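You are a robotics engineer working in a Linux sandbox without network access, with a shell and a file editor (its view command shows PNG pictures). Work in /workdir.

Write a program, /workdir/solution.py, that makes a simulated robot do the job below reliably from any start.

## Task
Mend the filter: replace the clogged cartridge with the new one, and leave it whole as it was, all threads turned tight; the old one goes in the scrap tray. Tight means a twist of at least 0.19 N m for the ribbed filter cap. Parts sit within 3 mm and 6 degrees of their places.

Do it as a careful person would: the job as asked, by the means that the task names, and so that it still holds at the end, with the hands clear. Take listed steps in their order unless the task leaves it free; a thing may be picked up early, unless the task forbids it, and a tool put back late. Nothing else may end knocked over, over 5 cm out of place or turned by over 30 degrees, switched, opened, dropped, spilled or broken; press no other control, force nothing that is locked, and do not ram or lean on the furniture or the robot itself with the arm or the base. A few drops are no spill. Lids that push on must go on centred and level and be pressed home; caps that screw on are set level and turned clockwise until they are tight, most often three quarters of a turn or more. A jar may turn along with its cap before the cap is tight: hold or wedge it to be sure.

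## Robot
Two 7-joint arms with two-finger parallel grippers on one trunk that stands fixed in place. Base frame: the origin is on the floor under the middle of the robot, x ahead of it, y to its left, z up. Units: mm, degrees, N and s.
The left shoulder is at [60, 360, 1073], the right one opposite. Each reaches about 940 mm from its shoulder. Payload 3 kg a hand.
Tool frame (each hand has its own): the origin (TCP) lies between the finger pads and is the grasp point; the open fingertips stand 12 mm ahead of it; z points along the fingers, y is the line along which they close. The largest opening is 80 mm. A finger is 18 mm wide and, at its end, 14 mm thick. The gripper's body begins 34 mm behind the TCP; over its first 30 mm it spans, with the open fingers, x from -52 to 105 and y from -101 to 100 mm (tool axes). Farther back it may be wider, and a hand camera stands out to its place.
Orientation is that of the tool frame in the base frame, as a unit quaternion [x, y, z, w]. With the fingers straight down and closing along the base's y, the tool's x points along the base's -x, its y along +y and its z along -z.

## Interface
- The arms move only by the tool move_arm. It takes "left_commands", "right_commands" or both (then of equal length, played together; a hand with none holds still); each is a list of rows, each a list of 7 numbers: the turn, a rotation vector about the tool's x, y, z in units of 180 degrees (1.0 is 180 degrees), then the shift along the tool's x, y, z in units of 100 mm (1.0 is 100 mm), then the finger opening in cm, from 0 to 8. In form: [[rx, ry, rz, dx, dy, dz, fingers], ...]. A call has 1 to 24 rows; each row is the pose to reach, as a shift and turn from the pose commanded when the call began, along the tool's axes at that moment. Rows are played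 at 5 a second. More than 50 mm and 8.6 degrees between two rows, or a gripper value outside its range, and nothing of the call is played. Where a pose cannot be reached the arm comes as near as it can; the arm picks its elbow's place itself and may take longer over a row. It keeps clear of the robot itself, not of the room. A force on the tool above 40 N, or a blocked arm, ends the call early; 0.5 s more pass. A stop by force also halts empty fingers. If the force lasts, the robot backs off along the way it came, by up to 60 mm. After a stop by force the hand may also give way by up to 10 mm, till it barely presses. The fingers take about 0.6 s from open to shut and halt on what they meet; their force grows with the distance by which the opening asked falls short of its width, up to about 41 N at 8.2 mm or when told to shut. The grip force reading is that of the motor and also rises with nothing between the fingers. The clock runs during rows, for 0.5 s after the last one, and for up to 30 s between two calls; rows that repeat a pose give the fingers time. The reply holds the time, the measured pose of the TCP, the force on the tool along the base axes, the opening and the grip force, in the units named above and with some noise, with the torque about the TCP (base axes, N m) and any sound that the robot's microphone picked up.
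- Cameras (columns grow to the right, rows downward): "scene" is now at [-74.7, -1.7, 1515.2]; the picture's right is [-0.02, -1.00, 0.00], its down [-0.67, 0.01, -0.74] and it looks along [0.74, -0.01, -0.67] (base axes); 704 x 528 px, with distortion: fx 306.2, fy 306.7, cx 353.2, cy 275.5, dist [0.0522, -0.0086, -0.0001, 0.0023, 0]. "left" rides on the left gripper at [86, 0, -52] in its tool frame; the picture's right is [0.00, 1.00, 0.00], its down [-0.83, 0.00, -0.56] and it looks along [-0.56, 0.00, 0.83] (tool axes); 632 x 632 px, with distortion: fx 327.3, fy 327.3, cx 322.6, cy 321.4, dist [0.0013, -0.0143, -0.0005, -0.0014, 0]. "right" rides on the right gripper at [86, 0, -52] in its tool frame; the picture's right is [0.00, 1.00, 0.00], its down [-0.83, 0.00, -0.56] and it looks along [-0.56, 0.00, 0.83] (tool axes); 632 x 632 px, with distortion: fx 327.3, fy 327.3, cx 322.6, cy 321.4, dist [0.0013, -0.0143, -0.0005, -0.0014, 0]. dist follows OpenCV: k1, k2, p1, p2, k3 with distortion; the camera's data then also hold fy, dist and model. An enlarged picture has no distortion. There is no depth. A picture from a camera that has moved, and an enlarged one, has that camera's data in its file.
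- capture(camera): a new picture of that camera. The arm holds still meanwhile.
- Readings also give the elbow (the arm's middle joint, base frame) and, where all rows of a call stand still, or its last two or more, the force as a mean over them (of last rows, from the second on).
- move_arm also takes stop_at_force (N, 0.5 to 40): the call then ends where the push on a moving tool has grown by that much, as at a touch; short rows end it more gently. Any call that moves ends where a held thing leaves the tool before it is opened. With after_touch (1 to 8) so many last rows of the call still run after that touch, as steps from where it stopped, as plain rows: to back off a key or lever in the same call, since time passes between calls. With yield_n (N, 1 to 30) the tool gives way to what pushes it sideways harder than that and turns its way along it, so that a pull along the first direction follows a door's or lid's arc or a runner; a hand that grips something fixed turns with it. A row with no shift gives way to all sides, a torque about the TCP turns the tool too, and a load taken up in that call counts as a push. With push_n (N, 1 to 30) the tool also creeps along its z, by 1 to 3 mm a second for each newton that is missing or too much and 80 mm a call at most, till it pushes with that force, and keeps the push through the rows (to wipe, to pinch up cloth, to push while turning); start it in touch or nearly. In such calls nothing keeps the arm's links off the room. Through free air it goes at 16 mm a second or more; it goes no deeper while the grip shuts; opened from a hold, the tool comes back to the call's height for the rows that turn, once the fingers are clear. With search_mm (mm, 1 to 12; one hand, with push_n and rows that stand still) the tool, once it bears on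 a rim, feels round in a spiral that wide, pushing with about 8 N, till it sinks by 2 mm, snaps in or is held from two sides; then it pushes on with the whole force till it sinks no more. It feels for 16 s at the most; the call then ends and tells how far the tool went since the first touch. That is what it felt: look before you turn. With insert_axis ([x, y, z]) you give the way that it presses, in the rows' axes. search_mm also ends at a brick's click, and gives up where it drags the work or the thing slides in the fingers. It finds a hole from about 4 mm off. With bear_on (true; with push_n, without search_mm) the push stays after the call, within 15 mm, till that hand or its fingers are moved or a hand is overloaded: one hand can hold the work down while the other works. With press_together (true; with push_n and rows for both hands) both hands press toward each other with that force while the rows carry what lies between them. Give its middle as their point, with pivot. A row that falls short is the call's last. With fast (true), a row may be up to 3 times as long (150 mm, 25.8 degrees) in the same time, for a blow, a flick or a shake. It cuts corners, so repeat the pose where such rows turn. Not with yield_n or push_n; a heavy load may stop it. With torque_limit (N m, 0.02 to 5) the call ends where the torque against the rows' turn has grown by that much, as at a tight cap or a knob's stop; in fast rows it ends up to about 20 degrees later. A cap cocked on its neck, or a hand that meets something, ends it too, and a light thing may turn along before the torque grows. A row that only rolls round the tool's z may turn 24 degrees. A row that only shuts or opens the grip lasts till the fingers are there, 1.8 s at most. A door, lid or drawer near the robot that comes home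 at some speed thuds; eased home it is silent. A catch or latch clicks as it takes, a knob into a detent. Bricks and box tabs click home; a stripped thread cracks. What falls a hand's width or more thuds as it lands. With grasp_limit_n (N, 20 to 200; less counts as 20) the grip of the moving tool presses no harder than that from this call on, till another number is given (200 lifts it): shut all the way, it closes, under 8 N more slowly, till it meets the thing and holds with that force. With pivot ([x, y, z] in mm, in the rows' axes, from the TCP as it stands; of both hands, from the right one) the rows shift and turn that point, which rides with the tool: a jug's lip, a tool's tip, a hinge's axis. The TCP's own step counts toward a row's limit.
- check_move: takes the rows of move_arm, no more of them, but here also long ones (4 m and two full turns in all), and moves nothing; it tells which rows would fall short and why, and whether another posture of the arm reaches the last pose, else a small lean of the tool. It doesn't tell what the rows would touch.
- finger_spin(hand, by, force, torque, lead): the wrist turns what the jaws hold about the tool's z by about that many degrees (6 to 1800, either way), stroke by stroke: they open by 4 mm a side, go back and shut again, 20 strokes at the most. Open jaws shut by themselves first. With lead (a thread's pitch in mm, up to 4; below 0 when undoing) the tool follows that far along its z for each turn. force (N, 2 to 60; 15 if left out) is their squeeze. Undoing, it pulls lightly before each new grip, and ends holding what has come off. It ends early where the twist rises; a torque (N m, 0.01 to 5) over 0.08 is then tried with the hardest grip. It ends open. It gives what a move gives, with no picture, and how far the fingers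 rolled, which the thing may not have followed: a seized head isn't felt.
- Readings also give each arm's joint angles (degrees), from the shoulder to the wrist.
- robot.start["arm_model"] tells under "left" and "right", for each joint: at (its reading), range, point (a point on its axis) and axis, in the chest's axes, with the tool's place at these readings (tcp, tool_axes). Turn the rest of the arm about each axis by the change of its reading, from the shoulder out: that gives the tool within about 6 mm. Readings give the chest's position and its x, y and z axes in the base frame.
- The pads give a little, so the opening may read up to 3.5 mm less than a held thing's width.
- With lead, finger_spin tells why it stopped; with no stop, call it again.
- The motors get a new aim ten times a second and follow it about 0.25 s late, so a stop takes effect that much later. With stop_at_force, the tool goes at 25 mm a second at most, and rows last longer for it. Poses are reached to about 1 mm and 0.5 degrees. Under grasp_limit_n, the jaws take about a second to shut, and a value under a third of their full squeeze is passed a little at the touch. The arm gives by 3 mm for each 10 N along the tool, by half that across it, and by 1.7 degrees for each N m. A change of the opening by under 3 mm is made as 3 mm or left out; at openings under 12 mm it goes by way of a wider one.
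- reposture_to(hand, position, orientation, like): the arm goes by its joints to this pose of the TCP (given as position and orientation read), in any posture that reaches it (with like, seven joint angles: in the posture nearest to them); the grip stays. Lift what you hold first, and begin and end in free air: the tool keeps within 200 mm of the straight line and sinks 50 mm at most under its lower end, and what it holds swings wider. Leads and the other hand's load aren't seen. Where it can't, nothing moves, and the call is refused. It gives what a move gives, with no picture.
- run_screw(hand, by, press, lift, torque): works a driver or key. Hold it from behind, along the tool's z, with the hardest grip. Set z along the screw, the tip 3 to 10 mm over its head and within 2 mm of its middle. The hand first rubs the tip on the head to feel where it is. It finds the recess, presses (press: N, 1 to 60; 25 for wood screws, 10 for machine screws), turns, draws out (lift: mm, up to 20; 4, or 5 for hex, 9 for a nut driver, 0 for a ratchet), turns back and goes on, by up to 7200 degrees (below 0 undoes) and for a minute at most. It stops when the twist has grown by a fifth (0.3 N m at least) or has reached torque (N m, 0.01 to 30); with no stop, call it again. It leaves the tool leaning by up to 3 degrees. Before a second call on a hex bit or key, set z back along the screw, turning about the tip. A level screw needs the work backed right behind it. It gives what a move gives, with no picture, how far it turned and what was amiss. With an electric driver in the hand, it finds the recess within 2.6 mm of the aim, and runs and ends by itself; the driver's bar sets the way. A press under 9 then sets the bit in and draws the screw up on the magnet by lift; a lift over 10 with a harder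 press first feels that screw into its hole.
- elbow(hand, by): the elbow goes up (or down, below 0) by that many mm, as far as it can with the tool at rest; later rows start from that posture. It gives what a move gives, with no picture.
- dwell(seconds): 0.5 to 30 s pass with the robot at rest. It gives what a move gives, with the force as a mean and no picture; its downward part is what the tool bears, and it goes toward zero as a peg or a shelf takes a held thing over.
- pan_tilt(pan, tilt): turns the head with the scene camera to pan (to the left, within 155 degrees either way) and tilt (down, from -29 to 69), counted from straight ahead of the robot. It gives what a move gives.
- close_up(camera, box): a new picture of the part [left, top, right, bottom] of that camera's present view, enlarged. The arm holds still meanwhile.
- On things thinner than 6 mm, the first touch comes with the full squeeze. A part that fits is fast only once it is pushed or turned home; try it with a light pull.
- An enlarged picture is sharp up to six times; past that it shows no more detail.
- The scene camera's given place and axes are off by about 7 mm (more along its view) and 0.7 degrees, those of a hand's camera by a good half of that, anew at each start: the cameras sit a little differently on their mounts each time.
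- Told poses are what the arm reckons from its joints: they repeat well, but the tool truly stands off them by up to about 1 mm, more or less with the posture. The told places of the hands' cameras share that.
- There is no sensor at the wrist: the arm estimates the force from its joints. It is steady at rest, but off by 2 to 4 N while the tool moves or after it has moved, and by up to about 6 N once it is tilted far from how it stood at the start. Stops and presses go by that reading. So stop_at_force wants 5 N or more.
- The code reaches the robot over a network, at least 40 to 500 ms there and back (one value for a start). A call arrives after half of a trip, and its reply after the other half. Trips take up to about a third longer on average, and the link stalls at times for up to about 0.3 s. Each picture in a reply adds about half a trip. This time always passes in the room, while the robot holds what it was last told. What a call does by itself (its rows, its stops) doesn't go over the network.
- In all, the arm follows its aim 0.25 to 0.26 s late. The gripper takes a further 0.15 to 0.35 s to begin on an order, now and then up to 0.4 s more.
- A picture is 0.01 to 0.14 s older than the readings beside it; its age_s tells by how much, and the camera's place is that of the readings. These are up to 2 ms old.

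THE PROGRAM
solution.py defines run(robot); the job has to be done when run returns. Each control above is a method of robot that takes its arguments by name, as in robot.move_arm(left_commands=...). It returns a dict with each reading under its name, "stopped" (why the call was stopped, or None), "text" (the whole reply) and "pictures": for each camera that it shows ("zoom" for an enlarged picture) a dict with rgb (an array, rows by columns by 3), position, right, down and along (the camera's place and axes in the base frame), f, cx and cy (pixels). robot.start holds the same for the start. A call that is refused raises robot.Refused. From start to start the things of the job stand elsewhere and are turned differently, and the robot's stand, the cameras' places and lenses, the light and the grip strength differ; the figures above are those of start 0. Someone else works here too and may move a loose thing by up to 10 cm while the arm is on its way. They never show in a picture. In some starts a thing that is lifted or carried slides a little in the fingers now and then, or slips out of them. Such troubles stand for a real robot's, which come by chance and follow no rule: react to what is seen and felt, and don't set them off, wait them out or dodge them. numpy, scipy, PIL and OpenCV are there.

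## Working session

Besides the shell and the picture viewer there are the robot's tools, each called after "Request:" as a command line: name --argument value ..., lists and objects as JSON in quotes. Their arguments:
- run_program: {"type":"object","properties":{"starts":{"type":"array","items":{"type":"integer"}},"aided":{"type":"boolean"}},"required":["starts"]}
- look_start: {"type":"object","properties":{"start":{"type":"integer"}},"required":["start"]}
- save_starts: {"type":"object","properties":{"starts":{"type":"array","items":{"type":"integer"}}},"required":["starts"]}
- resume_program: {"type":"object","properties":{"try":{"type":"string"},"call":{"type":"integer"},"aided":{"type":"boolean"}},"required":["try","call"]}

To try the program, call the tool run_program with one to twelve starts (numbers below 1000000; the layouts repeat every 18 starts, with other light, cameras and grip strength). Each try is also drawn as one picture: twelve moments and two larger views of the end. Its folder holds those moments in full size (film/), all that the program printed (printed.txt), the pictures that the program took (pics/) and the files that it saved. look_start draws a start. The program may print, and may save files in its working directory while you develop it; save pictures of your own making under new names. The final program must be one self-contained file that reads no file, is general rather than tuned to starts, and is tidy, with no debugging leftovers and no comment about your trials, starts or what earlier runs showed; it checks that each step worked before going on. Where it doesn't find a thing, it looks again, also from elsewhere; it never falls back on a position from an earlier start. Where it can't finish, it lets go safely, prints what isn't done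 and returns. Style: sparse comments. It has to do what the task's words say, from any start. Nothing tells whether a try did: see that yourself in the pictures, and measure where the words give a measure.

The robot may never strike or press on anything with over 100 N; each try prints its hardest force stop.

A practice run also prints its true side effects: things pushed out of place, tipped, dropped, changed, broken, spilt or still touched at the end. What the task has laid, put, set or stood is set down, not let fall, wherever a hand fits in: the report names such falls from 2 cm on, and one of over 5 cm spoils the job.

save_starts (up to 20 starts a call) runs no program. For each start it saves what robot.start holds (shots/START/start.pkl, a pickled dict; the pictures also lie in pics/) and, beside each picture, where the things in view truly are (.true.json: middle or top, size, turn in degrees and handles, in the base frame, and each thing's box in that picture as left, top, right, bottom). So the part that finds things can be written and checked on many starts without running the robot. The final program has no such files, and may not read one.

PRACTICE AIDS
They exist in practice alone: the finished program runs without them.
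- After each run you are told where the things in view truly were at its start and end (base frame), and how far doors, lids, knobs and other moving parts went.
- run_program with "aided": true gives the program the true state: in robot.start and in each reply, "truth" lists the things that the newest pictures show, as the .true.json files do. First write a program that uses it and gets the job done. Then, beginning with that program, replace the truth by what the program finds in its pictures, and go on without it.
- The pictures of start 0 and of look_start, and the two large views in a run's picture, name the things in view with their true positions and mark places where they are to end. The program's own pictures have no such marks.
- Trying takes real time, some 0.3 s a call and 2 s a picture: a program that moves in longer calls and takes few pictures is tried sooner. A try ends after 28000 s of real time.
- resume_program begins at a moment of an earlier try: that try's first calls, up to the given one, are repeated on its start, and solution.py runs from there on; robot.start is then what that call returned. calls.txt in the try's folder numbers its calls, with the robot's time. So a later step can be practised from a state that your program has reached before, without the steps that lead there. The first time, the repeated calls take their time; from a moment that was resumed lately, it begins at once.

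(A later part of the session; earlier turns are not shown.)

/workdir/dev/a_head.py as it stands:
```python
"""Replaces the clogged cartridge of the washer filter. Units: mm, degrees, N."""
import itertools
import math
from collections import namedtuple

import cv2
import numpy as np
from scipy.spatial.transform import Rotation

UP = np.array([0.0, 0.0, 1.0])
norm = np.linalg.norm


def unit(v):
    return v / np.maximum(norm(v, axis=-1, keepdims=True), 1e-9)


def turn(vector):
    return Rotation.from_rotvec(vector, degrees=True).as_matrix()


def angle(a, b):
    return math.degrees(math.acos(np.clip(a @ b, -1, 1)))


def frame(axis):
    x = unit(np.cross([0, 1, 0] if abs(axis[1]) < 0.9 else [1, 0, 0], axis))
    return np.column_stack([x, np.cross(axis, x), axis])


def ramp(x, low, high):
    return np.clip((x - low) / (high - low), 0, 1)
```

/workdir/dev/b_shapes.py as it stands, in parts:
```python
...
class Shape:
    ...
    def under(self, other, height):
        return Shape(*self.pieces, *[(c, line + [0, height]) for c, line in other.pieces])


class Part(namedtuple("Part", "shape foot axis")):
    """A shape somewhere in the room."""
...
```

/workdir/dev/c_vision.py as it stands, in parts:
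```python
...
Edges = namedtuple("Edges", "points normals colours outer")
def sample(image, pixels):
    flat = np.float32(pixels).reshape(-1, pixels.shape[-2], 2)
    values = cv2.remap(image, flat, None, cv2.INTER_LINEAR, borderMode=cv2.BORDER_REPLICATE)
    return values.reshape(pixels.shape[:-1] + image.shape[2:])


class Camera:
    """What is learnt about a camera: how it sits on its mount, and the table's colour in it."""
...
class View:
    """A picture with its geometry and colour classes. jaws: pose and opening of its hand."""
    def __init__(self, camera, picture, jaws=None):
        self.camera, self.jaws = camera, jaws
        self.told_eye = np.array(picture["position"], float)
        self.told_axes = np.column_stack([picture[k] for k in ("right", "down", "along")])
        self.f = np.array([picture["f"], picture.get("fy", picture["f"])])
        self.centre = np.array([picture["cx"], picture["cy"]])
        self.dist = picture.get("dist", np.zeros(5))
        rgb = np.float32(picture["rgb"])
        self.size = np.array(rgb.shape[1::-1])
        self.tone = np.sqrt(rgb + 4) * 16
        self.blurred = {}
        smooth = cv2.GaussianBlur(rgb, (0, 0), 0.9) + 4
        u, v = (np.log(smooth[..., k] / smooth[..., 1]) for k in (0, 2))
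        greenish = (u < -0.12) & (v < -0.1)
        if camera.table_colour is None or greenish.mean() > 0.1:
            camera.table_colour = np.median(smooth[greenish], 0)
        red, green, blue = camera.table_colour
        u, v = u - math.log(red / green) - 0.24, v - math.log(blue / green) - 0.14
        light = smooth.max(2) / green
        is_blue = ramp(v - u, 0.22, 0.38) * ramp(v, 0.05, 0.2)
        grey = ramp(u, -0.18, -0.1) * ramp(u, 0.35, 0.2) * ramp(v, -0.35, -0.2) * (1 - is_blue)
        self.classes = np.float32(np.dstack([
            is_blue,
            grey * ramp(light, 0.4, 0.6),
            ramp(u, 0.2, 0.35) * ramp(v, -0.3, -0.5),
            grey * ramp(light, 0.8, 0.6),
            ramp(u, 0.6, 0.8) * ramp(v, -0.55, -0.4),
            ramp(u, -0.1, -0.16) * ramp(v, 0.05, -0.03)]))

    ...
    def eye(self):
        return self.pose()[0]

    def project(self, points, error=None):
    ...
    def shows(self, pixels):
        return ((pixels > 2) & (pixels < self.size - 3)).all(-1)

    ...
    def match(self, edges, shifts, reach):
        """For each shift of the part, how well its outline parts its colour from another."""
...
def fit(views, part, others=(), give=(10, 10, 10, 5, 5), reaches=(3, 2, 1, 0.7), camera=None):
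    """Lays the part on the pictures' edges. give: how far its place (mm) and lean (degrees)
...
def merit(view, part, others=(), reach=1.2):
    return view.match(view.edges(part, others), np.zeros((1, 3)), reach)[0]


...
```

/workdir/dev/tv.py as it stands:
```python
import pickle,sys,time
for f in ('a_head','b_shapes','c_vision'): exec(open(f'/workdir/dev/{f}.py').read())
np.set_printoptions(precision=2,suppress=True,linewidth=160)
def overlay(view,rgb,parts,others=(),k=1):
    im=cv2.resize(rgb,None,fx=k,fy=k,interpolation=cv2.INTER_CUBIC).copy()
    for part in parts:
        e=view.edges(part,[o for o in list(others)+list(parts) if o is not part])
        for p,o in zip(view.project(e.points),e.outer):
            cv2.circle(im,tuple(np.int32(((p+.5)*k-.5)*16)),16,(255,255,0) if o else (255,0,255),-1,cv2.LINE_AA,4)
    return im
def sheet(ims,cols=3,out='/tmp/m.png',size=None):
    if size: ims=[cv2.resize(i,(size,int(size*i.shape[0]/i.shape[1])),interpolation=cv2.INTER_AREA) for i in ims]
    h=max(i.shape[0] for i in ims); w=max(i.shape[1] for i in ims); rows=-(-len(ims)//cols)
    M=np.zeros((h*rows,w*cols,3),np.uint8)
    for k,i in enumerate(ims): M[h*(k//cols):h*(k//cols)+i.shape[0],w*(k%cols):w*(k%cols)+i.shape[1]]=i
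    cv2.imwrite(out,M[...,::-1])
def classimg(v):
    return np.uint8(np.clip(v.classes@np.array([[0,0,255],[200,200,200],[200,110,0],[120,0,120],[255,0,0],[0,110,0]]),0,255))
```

View /tmp/m.png

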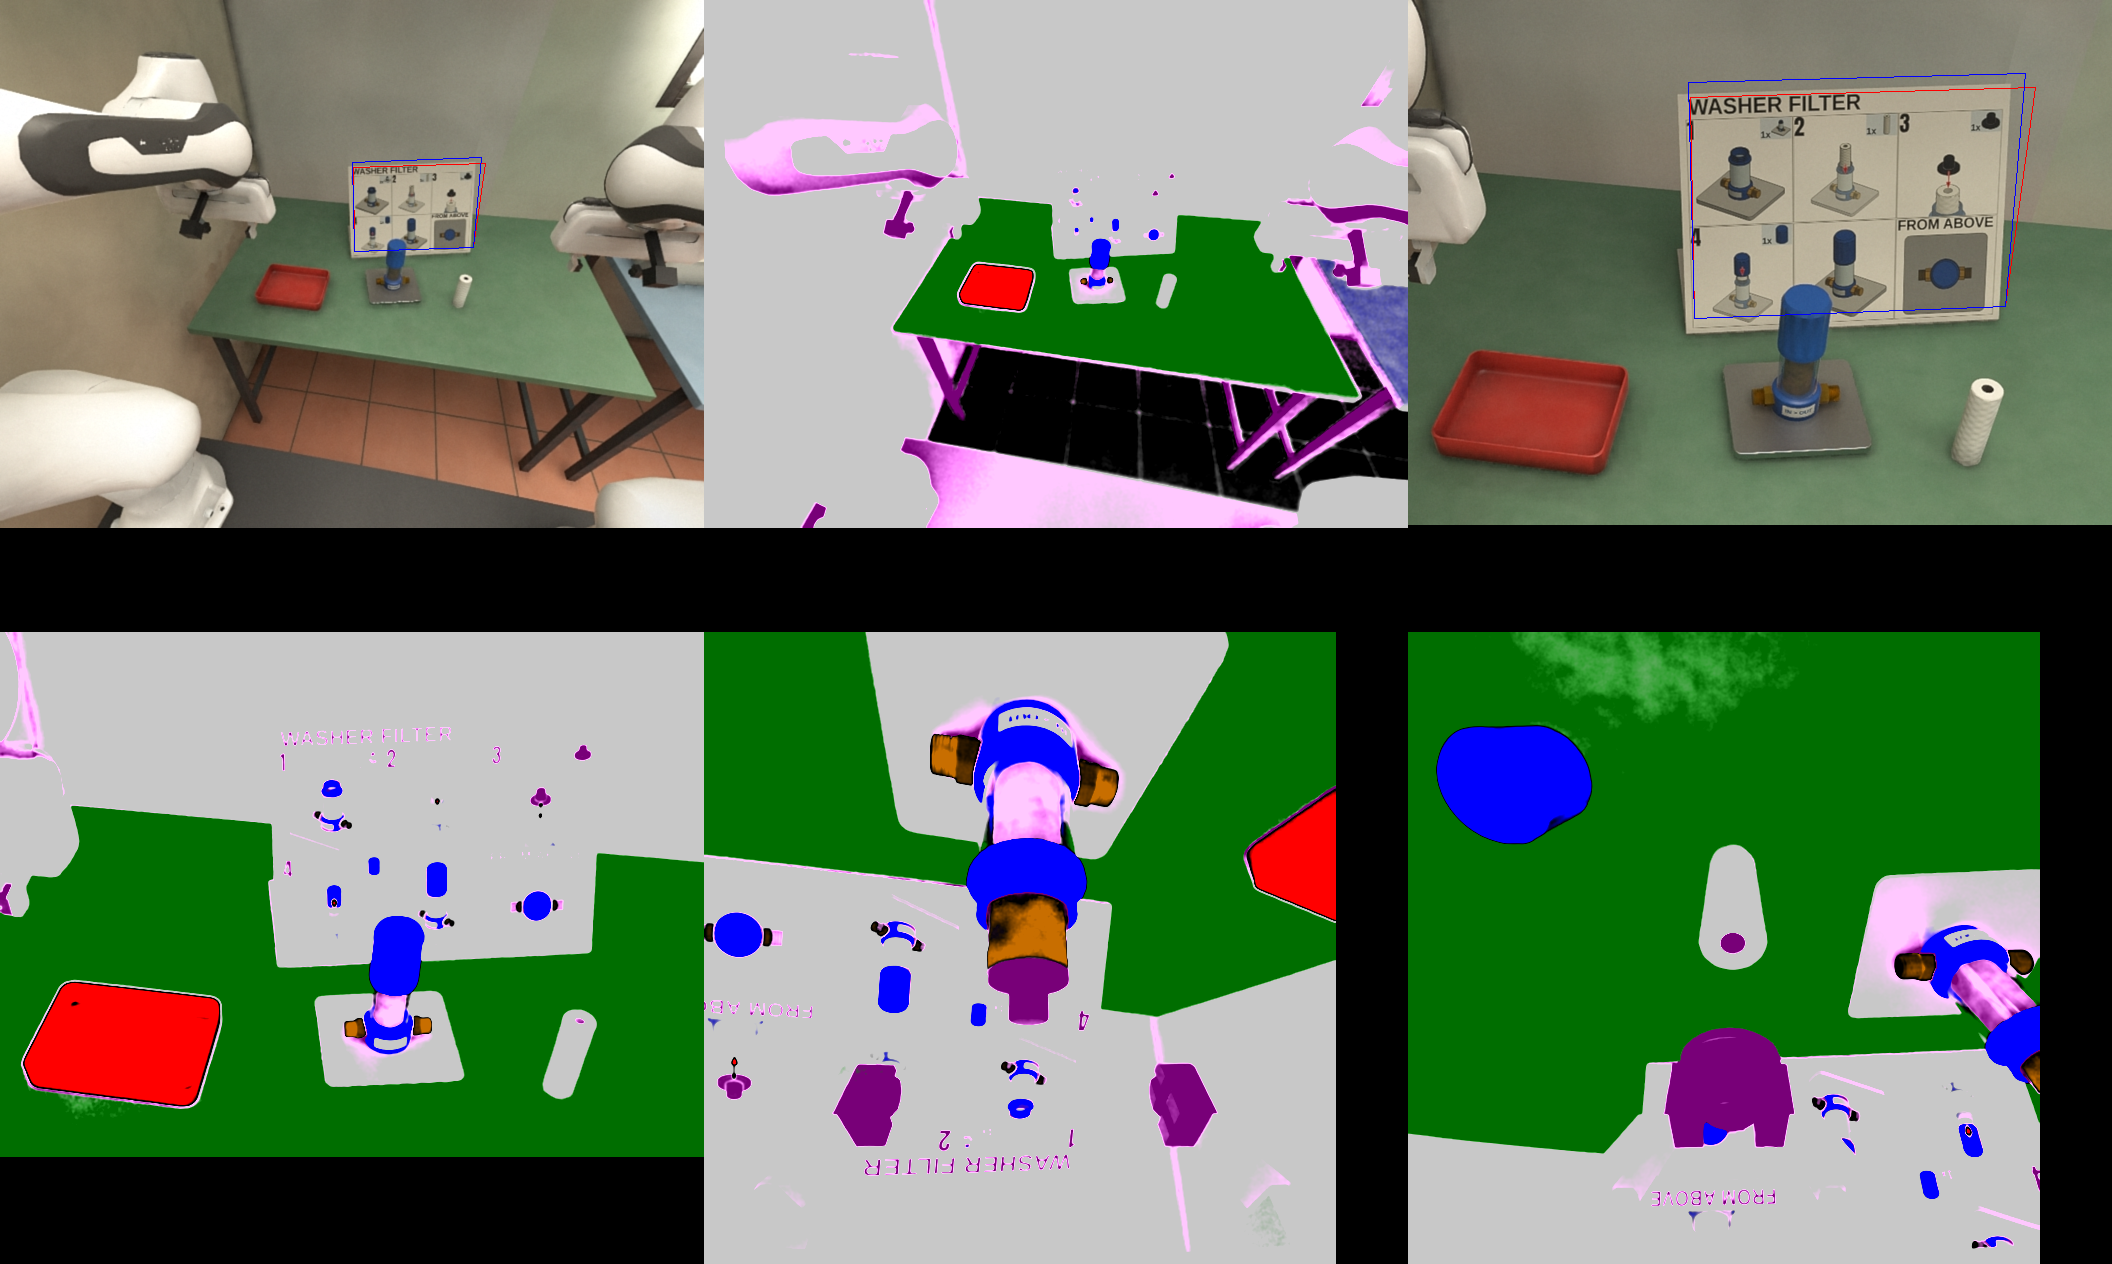

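```bash
cd /workdir; python3 - <<'EOF'
s=open('dev/a_head.py').read()
s=s.replace('''    x = unit(np.cross([0, 1, 0] if abs(axis[1]) < 0.9 else [1, 0, 0], axis))
    return np.column_stack([x, np.cross(axis, x), axis])''','''    """Axes with z along the given one and y level."""
    y = unit(np.cross(UP, axis)) if norm(axis[:2]) > 1e-4 else np.array([0.0, 1.0, 0.0])
    return np.column_stack([np.cross(y, axis), y, axis])


def swing(a, b):
    """The shortest rotation vector that takes direction a to b."""
    return unit(np.cross(a, b)) * angle(a, b)


def pointing(yaw, tilt=0.0):
    """Tool axes with the fingers down, leaning by tilt toward the direction yaw."""
    return turn(UP * yaw) @ turn([0, -tilt, 0]) @ np.diag([-1.0, 1.0, -1.0])''')
s=s.rstrip()+'''


class Trouble(Exception):
    """A step did not work out and has to be tried afresh."""


'''
open('dev/a_head.py','w').write(s)
s=open('dev/c_vision.py').read()
s=s.replace("ramp(u, 0.2, 0.35) * ramp(v, -0.3, -0.5),","ramp(u, 0.12, 0.28) * ramp(v + 0.45 * u, 0.05, -0.1),")
open('dev/c_vision.py','w').write(s)
EOF
cat > dev/d_arm.py <<'EOF'
# ---------------------------------------------------------------- arms

class Arm:
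    def __init__(self, robot, side):
        self.robot, self.side = robot, side
        self.model = {k: np.array(v, float) for k, v in robot.start["arm_model"][side].items()}
        self.chest = np.array(robot.start["chest position"], float)
        self.shoulder = self.chest + self.model["point"][0]
        self.camera = Camera(side)
        self.opening = 80.0
        self.held = None
        self.read(robot.start)

    def read(self, reply):
        self.position, self.joints, self.torque, self.width, quaternion = (
            np.array(reply[f"{self.side}_{k}"], float)
            for k in ("position", "joint angles", "ft_torque", "grip_width", "orientation"))
        self.axes = Rotation.from_quat(quaternion).as_matrix()
        return reply

    def bearing(self, point):
        x, y = (point - self.shoulder)[:2]
        return math.degrees(math.atan2(y, x))

    def solve(self, position, axes):
        """Joint angles for a tool pose, or None where it is not comfortably within reach."""
        m = self.model
        if norm(position - 207 * axes[:, 2] - self.shoulder) > 800:
            return None
        q = m["at"].copy()
        for _ in range(40):
            rotation, shift, columns = np.eye(3), self.chest, []
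            for axis, point, step in zip(m["axis"], m["point"], turn(unit(m["axis"]) * (q - m["at"])[:, None])):
                columns.append((rotation @ axis, rotation @ point + shift))
                rotation, shift = rotation @ step, shift + rotation @ (point - step @ point)
            tool = rotation @ m["tcp"] + shift
            twist = Rotation.from_matrix(axes @ m["tool_axes"] @ rotation.T).as_rotvec()
            miss = np.r_[position - tool, 250 * twist]
            if norm(miss) < 0.5:
                break
            spins, points = np.array(columns).transpose(1, 0, 2)
            jacobian = np.hstack([np.cross(spins, tool - points), 250 * spins]).T * [1, 1, 0.3, 1, 1, 1, 1]
            step = np.degrees(jacobian.T @ np.linalg.solve(jacobian @ jacobian.T + 100 * np.eye(6), miss))
            step *= [1, 1, 0.3, 1, 1, 1, 1]
            q += step * min(1, 25 / abs(step).max())
        low, high = m["range"].T
        q[6] = (q[6] - low[6] + 16) % 360 + low[6] - 16
        margin = np.array([8, 8, 8, 6, 8, 8, 25])
        return q if norm(miss) < 0.5 and q[3] > 40 and ((q > low + margin) & (q < high - margin)).all() else None

    def play(self, steps, **options):
        """steps: (rotation vector, shift) in the tool's axes. Returns why it stopped, if it did."""
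        rows = [[*map(float, np.r_[np.divide(w, 180), np.divide(d, 100)]), self.opening / 10] for w, d in steps]
        reply = self.read(self.robot.move_arm(**{self.side + "_commands": rows}, **options))
        if self.held and self.width < self.held_width - 6:
            self.held = None
            raise Trouble("it slipped out of the fingers")
        if "out of reach" in reply["text"]:
            raise Trouble(f"the {self.side} arm fell short")
        return reply["stopped"]

    def wait(self, rows=2):
        self.play([(0 * UP, 0 * UP)] * rows)

    def jaws(self, opening):
        if opening > 0:
            self.held = None
        self.opening = float(min(opening, 80))
        self.wait()

    def way(self, position, axes):
        """The swing and the roll to those axes; the roll goes the way that the wrist allows."""
        relative = self.axes.T @ axes
        lean = swing(UP, relative[:, 2])
        roll = Rotation.from_matrix(turn(-lean) @ relative).as_rotvec(degrees=True)[2]
        goal = self.solve(position, axes) if abs(roll) > 25 else None
        if goal is not None:
            roll += 360 * round((goal[6] - self.joints[6] - roll) / 360)
        return lean, roll

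    def move(self, position, axes=None, step=30.0, **options):
        axes = self.axes if axes is None else axes
        while True:
            shift = (position - self.position) @ self.axes
            lean, roll = self.way(position, axes)
            rows = max(norm(shift) / step, math.hypot(norm(lean), roll) / 6)
            share = min(1.0, 18 / max(rows, 1), 120 / max(abs(roll), 1))
            t = np.linspace(0, 1, math.ceil(rows * share * 1.2) + 1 + (rows < 1))[1:]
            t = share * (t - np.sin(2 * np.pi * t) / 25)
            steps = [(Rotation.from_matrix(turn(lean * k) @ turn(UP * roll * k)).as_rotvec(degrees=True), shift * k)
                     for k in t]
            stopped = self.play(steps + steps[-1:] * 2, **options)
            if stopped and not options:
                raise Trouble(f"the {self.side} arm was stopped")
            if stopped or share == 1:
                return stopped

    def settle(self, position, axes=None, within=0.4):
        for _ in range(3):
            self.move(position, axes)
            if norm(position - self.position) < within:
                break

    def feel_down(self, distance, force=6.0, step=4.0):
        """Lowers the tool till it touches; tells whether it did."""
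        return bool(self.move(self.position - UP * distance, step=step, stop_at_force=force))

    def roll(self, degrees, advance=0.0, rate=18.0, **options):
        t = np.linspace(0, 1, math.ceil(abs(degrees) / rate) + 1)[1:]
        return self.play([(UP * degrees * k, UP * advance * k) for k in np.r_[t, 1]], **options)

    def twist(self):
        """The torque about the tool's z with which the held thing resists, at rest."""
        readings = []
        for _ in range(2):
            self.read(self.robot.dwell(seconds=0.8))
            readings.append(-self.torque @ self.axes[:, 2])
        return np.mean(readings)

    @property
    def load(self):
        return Part(self.held.shape, self.position + self.axes @ self.held.foot, self.axes @ self.held.axis)

    def hold(self, part):
        self.held = Part(part.shape, (part.foot - self.position) @ self.axes, part.axis @ self.axes)

    def pose_for(self, part, axes):
        """The tool pose, close to those axes, that brings the held part to that place."""
        axes = turn(swing(axes @ self.held.axis, part.axis)) @ axes
        return part.foot - axes @ self.held.foot, axes

    def look(self):
        picture = self.robot.capture(camera=self.side)["pictures"][self.side]
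        return View(self.camera, picture, (self.position, self.axes, self.width))


EOF
cat > dev/e_world.py <<'EOF'
# ---------------------------------------------------------------- the bench

SEAT, STOPPER_SEAT, CAP_SEAT = 43.0, 100.0, 109.0
THREAD, PITCH = 9.0, 3.0
TRAY = np.array([100.0, 75.0, 35.0])
CARD = np.array([134.0, 210.0, 265.0])
CELL = 5.0
GRID = np.stack(np.meshgrid(np.arange(250, 1300, CELL), np.arange(-900, 900, CELL), indexing="ij"), -1)
REST_LEANS = {NEW: (0, 90), OLD: (0, 90), CAP: (0, 90, 180), STOPPER: (0, 37, 120, 180)}
Slab = namedtuple("Slab", "origin axes")


def resting(shape, place, floor, lean=0.0, heading=0.0):
    """The shape with its middle over that place, lying on the floor at that lean."""
    axis = turn(UP * heading) @ turn([0, lean, 0]) @ UP
    r, h = shape.corners.T
    lowest = (h * axis[2] - r * norm(axis[:2])).min()
    return Part(shape, np.r_[place[:2] - axis[:2] * shape.height / 2, floor - lowest], axis)


def from_cylinder(points, foot, axis, radius, height):
    h = (points - foot) @ axis
    r = norm(points - foot - h[..., None] * axis, axis=-1)
    return from_box(np.stack([r - radius, abs(h - height / 2) - height / 2], -1))


def from_box(beyond):
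    return norm(np.maximum(beyond, 0), axis=-1) + np.minimum(beyond.max(-1), 0)


def finger_points(opening):
    return np.array([(x, s * (opening / 2 + y + (0.8 * max(-z - 5, 0) if y else 0)), z) for s in (-1, 1)
                     for x in (-9, 0, 9) for y in (0, 7, 14) for z in (12, 4, -4, -12, -22, -32)])


PALM = np.array([(x, y, z) for x in np.linspace(-52, 105, 12) for z in (-34, -50, -66, -85)
                 for y in np.linspace(-1, 1, 15) * np.interp(x, [35, 105], [101, 26])]
                + [(65 * math.cos(a), 65 * math.sin(a), z) for a in np.arange(0, 6.2, 0.5)
                   for z in (-120, -160, -200, -240)])


class Bench:
    """Where things were last seen, and the room they leave."""

    def __init__(self):
        self.level = 740.0
        self.top = self.free = self.tray = self.card = None
        self.parts = {}

    def chart(self, view):
        pixels = view.project(np.dstack([GRID, np.full(GRID.shape[:2], self.level)]))
        green = np.uint8((sample(view.classes[..., GREEN].copy(), pixels) > 0.4) & view.shows(pixels))
        green = cv2.morphologyEx(cv2.medianBlur(green, 3), cv2.MORPH_OPEN, np.ones((3, 3), np.uint8))
        outline = max(cv2.findContours(green, cv2.RETR_EXTERNAL, cv2.CHAIN_APPROX_SIMPLE)[0], key=cv2.contourArea)
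        top = cv2.fillConvexPoly(0 * green, cv2.convexHull(outline), 1)
        self.top, self.free = (cv2.distanceTransform(m, cv2.DIST_L2, 5) * CELL for m in (top, green & top))

    def inland(self, points):
        """How far from the table's edge those points are."""
        i, j = (np.clip((points[..., k] - GRID[0, 0, k]) / CELL + 0.5, 0, GRID.shape[k] - 1).astype(int)
                for k in (0, 1))
        return self.top[i, j]

    def find_tray(self, view):
        floor = np.dstack([GRID, np.full(GRID.shape[:2], self.level + TRAY[2] * 0.7)])
        pixels = view.project(floor)
        red = (sample(view.classes[..., RED].copy(), pixels) > 0.5) & view.shows(pixels) & (self.top > 0)
        red = cv2.morphologyEx(np.uint8(red), cv2.MORPH_OPEN, np.ones((2, 2), np.uint8))
        if red.sum() * CELL ** 2 < 1.5 * TRAY[0] * TRAY[1]:
            return False
        centre, size, heading = cv2.minAreaRect(np.float32(GRID[red > 0]))
        if abs(np.sort(size)[::-1] / 2 - TRAY[:2] - 4).max() > 16:
            return False
        self.tray = Slab(np.r_[centre, self.level], turn(UP * (heading + 90 * (size[0] < size[1]))))
        return True

    def find_card(self, view):
        t = np.linspace(0, 1, 24)[:, None]
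        corners = [CARD * c for c in ([0, -1, 0], [0, 1, 0], [1, 1, 1], [1, -1, 1])]
        sides = [(corners[0], corners[1], -unit(CARD * [1, 0, 1])),
                 (corners[1], corners[2], [0, 1, 0]), (corners[0], corners[3], [0, -1, 0])]
        points = np.vstack([a + t * (b - a) for a, b, _ in sides])
        normals = np.vstack([0 * t + n for _, _, n in sides])
        places = GRID[::3, ::3][self.top[::3, ::3] > 100]
        places, headings, reach = np.c_[places, np.full(len(places), self.level)], np.arange(-45, 46, 5), 14
        for _ in range(2):
            tried = []
            for heading in headings:
                axes = turn(UP * heading)
                edges = Edges(points @ axes.T + places.mean(0), normals @ axes.T,
                              np.full(len(points), WHITE), np.ones(len(points), bool))
                scores = view.match(edges, places - places.mean(0), reach)
                tried.append((scores.max(), heading, places[scores.argmax()]))
            score, heading, place = max(tried, key=lambda t: t[0])
            places = place + [(x, y, 0) for x in range(-18, 19, 3) for y in range(-18, 19, 3)]
            headings, reach = heading + np.arange(-4, 5), 5
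        if score > 0.35:
            self.card = Slab(place, turn(UP * heading))

    def in_tray(self, point, margin=0.0):
        return bool((abs((point - self.tray.origin) @ self.tray.axes)[:2] < TRAY[:2] - margin).all())

    def floor(self, point):
        if self.tray and self.in_tray(point):
            return self.level + 4
        body = self.parts.get(BODY)
        return self.level + (10 if body and norm((point - body.foot)[:2]) < 85 else 0)

    def clearance(self, points, ignore=()):
        """The least distance of the points from the table and from all that stands on it."""
        gaps = [points[..., 2] - self.level + 4]
        for shape, part in self.parts.items():
            if shape not in ignore:
                gaps.append(from_cylinder(points, part.foot, part.axis, shape.radius, shape.height))
            if shape is BODY:
                gaps.append(from_cylinder(points, part.foot, UP, 62, 38))
                gaps.append(from_cylinder(points, part.foot, UP, 90, 6))
        if self.tray:
            p = (points - self.tray.origin) @ self.tray.axes
            wall = abs(from_box(abs(p[..., :2]) - TRAY[:2] + 2)) - 4
            gaps.append(from_box(np.stack([wall, p[..., 2] - TRAY[2]], -1)))
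        if self.card:
            p = (points - self.card.origin) @ self.card.axes
            face = p @ unit(np.array([-CARD[2], 0, CARD[0]]))
            gaps.append(from_box(np.stack([face, abs(p[..., 1]) - CARD[1], p[..., 2] - CARD[2]], -1)) - 5)
        return np.min(gaps, axis=0).min(-1)

    def spot(self, view, shape, leans, near=None, others=(), colour=None):
        """The best matches, as (merit, part), of the shape resting on the table in this view."""
        places = GRID[self.top > 0]
        if near is not None:
            places = places[norm(places - near[:2], axis=1) < 150]
        colour = shape.pieces[0][0] if colour is None else colour
        tint = view.classes[..., colour].copy()
        hits = []
        for lean in leans:
            span = 1 if lean % 180 == 0 else 180 if shape in (NEW, OLD) else 360
            for heading in np.arange(0, span, 1100 / shape.height):
                part = resting(shape, np.zeros(2), self.level + 2, lean, heading)
                shifts = np.c_[places, np.zeros(len(places))]
                for height in (0.25, 0.8) if shape.height > 120 else (0.3, 0.5, 0.7):
                    pixels = view.project(part.point(height * shape.height) + shifts)
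                    i, j = np.clip(pixels + 0.5, 0, view.size - 1).astype(int).T
                    keep = view.shows(pixels) & ((tint[j, i] > 0.3) | (height == 0.25))
                    shifts = shifts[keep]
                squares = shifts[:, 0] // 80 * 100 + shifts[:, 1] // 80
                for square in np.unique(squares):
                    group = shifts[squares == square]
                    here = part._replace(foot=part.foot + group.mean(0))
                    scores = view.match(view.edges(here, spacing=5), group - group.mean(0), 4)
                    hits.append((scores.max(), part._replace(foot=part.foot + group[scores.argmax()])))
        found = []
        for score, part in sorted(hits, key=lambda h: -h[0]):
            twins = [p for _, p in found if norm(p.middle - part.middle) < 30]
            if score < 0.3 or len(found) >= 6:
                break
            if len(twins) < 3 and all(abs(p.lean - part.lean) > 15 or angle(p.axis, part.axis) > 50 for p in twins):
                lean = 8 if len(leans) > 1 else 0.1
                part = fit([view], part, others, (8, 8, 2, lean, lean), (5, 3, 2))
                found.append((merit(view, part, others, 1.5), part))
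        return sorted(found, key=lambda f: -f[0])


EOF
cat > dev/t4.py <<'EOF'
exec(open('/workdir/dev/tv.py').read())
for f in ('d_arm','e_world'): exec(open(f'/workdir/dev/{f}.py').read())
import json
CLOSED=BODY.under(CAP,CAP_SEAT)
for i in range(0,36,int(sys.argv[1])):
    d=pickle.load(open(f'shots/{i}/start.pkl','rb')); T={}
    for c in ('scene','left','right'): T.update({t['name']:t for t in json.load(open(f'shots/{i}/pics/000_{c}.true.json'))['things'] if 'centre' in t})
    v=View(Camera('scene'),d['pictures']['scene']); b=Bench(); t=time.time(); b.chart(v); ok=b.find_tray(v); b.find_card(v); t1=time.time()
    s=f'{i:2d} tray '+(str((b.tray.origin-T['scrap tray']['centre'])[:2].round()) if ok else 'none')+' card '+(str(b.card.origin[:2])+' %.0f'%np.degrees(np.arctan2(b.card.axes[1,0],b.card.axes[0,0])) if b.card else 'none')
    for sh,n in ((CLOSED,'washer filter body'),(NEW,'cartridge')):
        f=b.spot(v,sh,(0,)); s+=' | '+' '.join('%.2f%s'%(m,(p.foot-T[n]['centre'])[:2].round()) for m,p in f[:2])
    print(s,'%.1f %.1f'%(t1-t,time.time()-t1))
EOF
python3 dev/t4.py 1
```

```text
 0 tray [-5. -3.] card [904. -36.] 2 | 0.65[ 1. -5.] 0.38[104. -22.] | 0.78[-8.  1.] 0.55[453. 160.] 0.4 0.5
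 1 tray [-15.  -0.] card [ 739. -213.] -3 | 0.64[-11.  -5.] | 0.78[-18.  -4.] 0.56[406. 191.] 0.4 0.5
 2 tray [-20.   0.] card [ 949. -195.] 16 | 0.62[-14.  -1.] 0.32[58. -7.] | 0.79[-26.   4.] 0.53[354. 226.] 0.3 0.4
 3 tray [15. -5.] card [1018. -147.] -8 | 0.64[ 29. -16.] | 0.78[ 24. -19.] 0.54[312. 154.] 0.4 0.4
 4 tray [-22.  12.] card [ 871. -108.] 4 | 0.63[-17.  11.] 0.33[78. 13.] | 0.77[-22.  11.] 0.58[542.  43.] 0.4 0.5
 5 tray [25. 30.] card [ 811. -135.] 3 | 0.62[34. 12.] 0.34[77.  2.] | 0.77[20. 13.] 0.58[615.  85.] 0.4 0.6
 6 tray [27. -0.] card [ 988. -243.] -4 | 0.64[ 36. -14.] | 0.73[ 27. -22.] 0.49[595. 200.] 0.4 0.5
 7 tray [25. 20.] card [ 805. -120.] -20 | 0.59[25.  9.] 0.29[90.  6.] | 0.71[16.  6.] 0.48[241.  -0.] 0.4 0.6
 8 tray [17. 25.] card [ 901. -174.] 9 | 0.65[19. 13.] 0.32[60. 13.] | 0.73[14. 10.] 0.56[493. 180.] 0.4 0.6
 9 tray [-25.   7.] card [988. -63.] 18 | 0.65[-18.   4.] | 0.75[-24.   5.] 0.53[570. 249.] 0.4 0.5
10 tray [-8. 10.] card [940.  99.] 1 | 0.61[-0.  3.] | 0.70[-10.   3.] 0.52[ 87. 187.] 0.4 0.4
11 tray [-10.   0.] card [829.  -6.] -2 | 0.68[-3.  1.] | 0.78[-9.  6.] 0.60[473. 394.] 0.4 0.5
12 tray [12. 10.] card [895. -45.] 18 | 0.68[20. -1.] | 0.74[11. -2.] 0.54[369. 292.] 0.4 0.5
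13 tray [-28.  12.] card [820. -33.] 14 | 0.62[-23.   8.] 0.32[49.  8.] | 0.78[-28.  11.] 0.51[405. 329.] 0.4 0.5
14 tray [-8.  8.] card [ 850. -159.] 3 | 0.64[-1.  7.] 0.30[69. 13.] | 0.77[-7.  8.] 0.60[512. 109.] 0.4 0.5
15 tray [2. 2.] card [ 766. -174.] 1 | 0.64[ 9. -8.] 0.36[113. -31.] | 0.73[ 0. -8.] 0.52[537. 128.] 0.4 0.5
16 tray [15. 20.] card [1000. -210.] 12 | 0.65[16.  4.] | 0.75[6. 6.] 0.51[565.  94.] 0.4 0.5
17 tray [-3.  5.] card [868. 129.] 12 | 0.67[ 4. -1.] | 0.78[-6. -1.] 0.51[471. 192.] 0.4 0.5
18 tray [22. 22.] card [940.  -9.] 0 | 0.60[32.  4.] 0.41[144. -11.] | 0.68[19. -1.] 0.55[283. 124.] 0.4 0.5
19 tray [ 2. 10.] card [ 757. -207.] -2 | 0.63[7. 2.] 0.30[-55.  11.] | 0.76[1. 2.] 0.58[443. 200.] 0.5 0.5
20 tray [18. 10.] card [1009. -186.] 14 | 0.64[23. -0.] 0.34[-47.   3.] | 0.74[21. -5.] 0.55[519. 163.] 0.5 0.5Traceback (most recent call last):
  File "/workdir/dev/t4.py", line 9, in <module>
    s=f'{i:2d} tray '+(str((b.tray.origin-T['scrap tray']['centre'])[:2].round()) if ok else 'none')+' card '+(str(b.card.origin[:2])+' %.0f'%np.degrees(np.arctan2(b.card.axes[1,0],b.card.axes[0,0])) if b.card else 'none')
                                          ~^^^^^^^^^^^^^^
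KeyError: 'scrap tray'
```

```bash
cd /workdir && ls -la . dev runs && cat dev/a_head.py dev/b_shapes.py
```

```text
.:
total 36
drwxr-xr-x  7 agent agent 4096 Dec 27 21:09 .
drwxr-xr-x 22 root  root  4096 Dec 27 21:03 ..
drwxr-xr-x  2 agent agent 4096 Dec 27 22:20 dev
drwxr-xr-x  2 agent agent 4096 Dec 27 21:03 pics
drwxr-xr-x 10 agent agent 4096 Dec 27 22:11 runs
drwxr-xr-x 38 agent agent 4096 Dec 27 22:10 shots
-rw-r--r--  1 agent agent 5499 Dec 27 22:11 solution.py
drwxr-xr-x  3 agent agent 4096 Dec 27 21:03 start0

dev:
total 88
drwxr-xr-x 2 agent agent 4096 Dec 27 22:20 .
drwxr-xr-x 7 agent agent 4096 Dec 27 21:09 ..
-rw-r--r-- 1 agent agent 1234 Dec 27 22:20 a_head.py
-rw-r--r-- 1 agent agent 3799 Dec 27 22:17 b_shapes.py
-rw-r--r-- 1 agent agent 9728 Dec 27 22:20 c_vision.py
-rw-r--r-- 1 agent agent 1112 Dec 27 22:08 colstat.py
-rw-r--r-- 1 agent agent 6431 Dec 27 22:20 d_arm.py
-rw-r--r-- 1 agent agent 8570 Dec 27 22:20 e_world.py
-rw-r--r-- 1 agent agent 1602 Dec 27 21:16 kin.py
-rw-r--r-- 1 agent agent  550 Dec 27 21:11 mont.py
-rw-r--r-- 1 agent agent  898 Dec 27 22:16 t1.py
-rw-r--r-- 1 agent agent 1960 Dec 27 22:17 t2.py
-rw-r--r-- 1 agent agent  625 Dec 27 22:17 t3.py
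-rw-r--r-- 1 agent agent  997 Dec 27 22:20 t4.py
-rw-r--r-- 1 agent agent 1156 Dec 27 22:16 tv.py
-rw-r--r-- 1 agent agent 2696 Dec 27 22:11 x1.py
-rw-r--r-- 1 agent agent 2803 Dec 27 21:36 xlib.py

runs:
total 40
drwxr-xr-x 10 agent agent 4096 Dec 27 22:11 .
drwxr-xr-x  7 agent agent 4096 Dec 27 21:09 ..
drwxr-xr-x  4 agent agent 4096 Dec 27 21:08 002_start1
drwxr-xr-x  4 agent agent 4096 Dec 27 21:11 003_start1
drwxr-xr-x  4 agent agent 4096 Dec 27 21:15 004_start1
drwxr-xr-x  4 agent agent 4096 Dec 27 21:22 005_start1
drwxr-xr-x  4 agent agent 4096 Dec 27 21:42 006_start1
drwxr-xr-x  4 agent agent 4096 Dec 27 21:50 007_start1
drwxr-xr-x  4 agent agent 4096 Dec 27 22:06 008_start1
drwxr-xr-x  4 agent agent 4096 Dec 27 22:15 010_start13
"""Replaces the clogged cartridge of the washer filter. Units: mm, degrees, N."""
import itertools
import math
from collections import namedtuple

import cv2
import numpy as np
from scipy.spatial.transform import Rotation

UP = np.array([0.0, 0.0, 1.0])
norm = np.linalg.norm


def unit(v):
    return v / np.maximum(norm(v, axis=-1, keepdims=True), 1e-9)


def turn(vector):
    return Rotation.from_rotvec(vector, degrees=True).as_matrix()


def angle(a, b):
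    return math.degrees(math.acos(np.clip(a @ b, -1, 1)))


def frame(axis):
    """Axes with z along the given one and y level."""
    y = unit(np.cross(UP, axis)) if norm(axis[:2]) > 1e-4 else np.array([0.0, 1.0, 0.0])
    return np.column_stack([np.cross(y, axis), y, axis])


def swing(a, b):
    """The shortest rotation vector that takes direction a to b."""
    return unit(np.cross(a, b)) * angle(a, b)


def pointing(yaw, tilt=0.0):
    """Tool axes with the fingers down, leaning by tilt toward the direction yaw."""
    return turn(UP * yaw) @ turn([0, -tilt, 0]) @ np.diag([-1.0, 1.0, -1.0])


def ramp(x, low, high):
    return np.clip((x - low) / (high - low), 0, 1)


class Trouble(Exception):
    """A step did not work out and has to be tried afresh."""


# ---------------------------------------------------------------- shapes

class Shape:
    """A round solid made of pieces: (colour, outline as (radius, height) pairs)."""

    def __init__(self, *pieces):
        self.pieces = [(colour, np.array(line, float)) for colour, line in pieces]
        self.corners = np.vstack([line for _, line in self.pieces])
        self.radius, self.height = self.corners.max(0)
        self.section = np.zeros((int(self.height * 4) + 24, int(self.radius * 4) + 24), np.uint8)
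        for _, line in self.pieces:
            cv2.fillPoly(self.section, [np.int32(np.round(line * 4) + [0, 12])], 1)
        self.section = cv2.erode(self.section, np.ones((5, 5), np.uint8)) > 0

    def under(self, other, height):
        return Shape(*self.pieces, *[(c, line + [0, height]) for c, line in other.pieces])


class Part(namedtuple("Part", "shape foot axis")):
    """A shape somewhere in the room."""

    def point(self, height):
        return self.foot + height * self.axis

    @property
    def middle(self):
        return self.point(self.shape.height / 2)

    @property
    def lean(self):
        return angle(self.axis, UP)

    def contains(self, points):
        d = points - self.foot
        h = d @ self.axis
        r = np.sqrt(np.maximum(np.einsum("...i,...i", d, d) - h * h, 0))
        rows, columns = self.shape.section.shape
        return self.shape.section[np.clip(h * 4 + 12.5, 0, rows - 1).astype(int),
                                  np.minimum(r * 4 + 0.5, columns - 1).astype(int)]

    def edges(self, eye, spacing):
        """Points on the rims and flanks as seen from eye, with their tangents and colours."""
        axes = frame(self.axis)
        e = (eye - self.foot) @ axes
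        bearing, distance = math.atan2(e[1], e[0]), max(math.hypot(e[0], e[1]), 1e-6)
        points, tangents, colours = [], [], []
        for colour, line in self.shape.pieces:
            if colour is None:
                continue
            before = sum(map(len, points))
            for r, h in line[line[:, 0] > 0]:
                a = bearing + np.linspace(0, 2 * np.pi, int(6.3 * r / spacing) + 6, endpoint=False)
                points.append(np.column_stack([r * np.cos(a), r * np.sin(a), np.full_like(a, h)]))
                tangents.append(np.column_stack([-np.sin(a), np.cos(a), 0 * a]))
            for (r0, h0), (r1, h1) in zip(line, line[1:]):
                if h1 - h0 < 3:
                    continue
                cosine = (r0 + (r1 - r0) / (h1 - h0) * (e[2] - h0)) / distance
                for side in (-1, 1) if abs(cosine) < 1 else ():
                    a = bearing + side * math.acos(cosine)
                    p, q = (np.array([r * math.cos(a), r * math.sin(a), h]) for r, h in ((r0, h0), (r1, h1)))
                    t = np.linspace(0, 1, int((h1 - h0) / spacing) + 3)[1:-1, None]
                    points.append(p + t * (q - p))
                    tangents.append(0 * t + unit(q - p))
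            colours += [colour] * (sum(map(len, points)) - before)
        return np.vstack(points) @ axes.T + self.foot, np.vstack(tangents) @ axes.T, np.array(colours)


BLUE, WHITE, BROWN, BLACK, RED, GREEN = range(6)
CARTRIDGE_OUTLINE = [(6.5, 0), (16.8, 0.5), (16.8, 107.3), (6.5, 108.1)]
NEW = Shape((WHITE, CARTRIDGE_OUTLINE))
OLD = Shape((BROWN, CARTRIDGE_OUTLINE))
CAP = Shape((BLUE, [(23, 0), (27.1, 0), (27.1, 60), (23.8, 66), (0, 66), (0, 63), (22.9, 63)]))
STOPPER = Shape((BLACK, [(0, 0), (5.7, 0), (5.7, 8), (16.3, 8.1), (16.2, 12), (7.9, 12.1), (7.8, 26.7), (0, 27)]))
BODY = Shape((BLUE, [(0, 10), (28.2, 10), (28.2, 40.5), (0, 41)]),
             (None, [(0, 40), (22, 40), (22, 105), (0, 105)]),
             (BLUE, [(19.6, 105.2), (26.8, 105.1), (26.9, 108.9), (22.1, 109), (22.1, 124.7), (20.1, 125.1)]))
```

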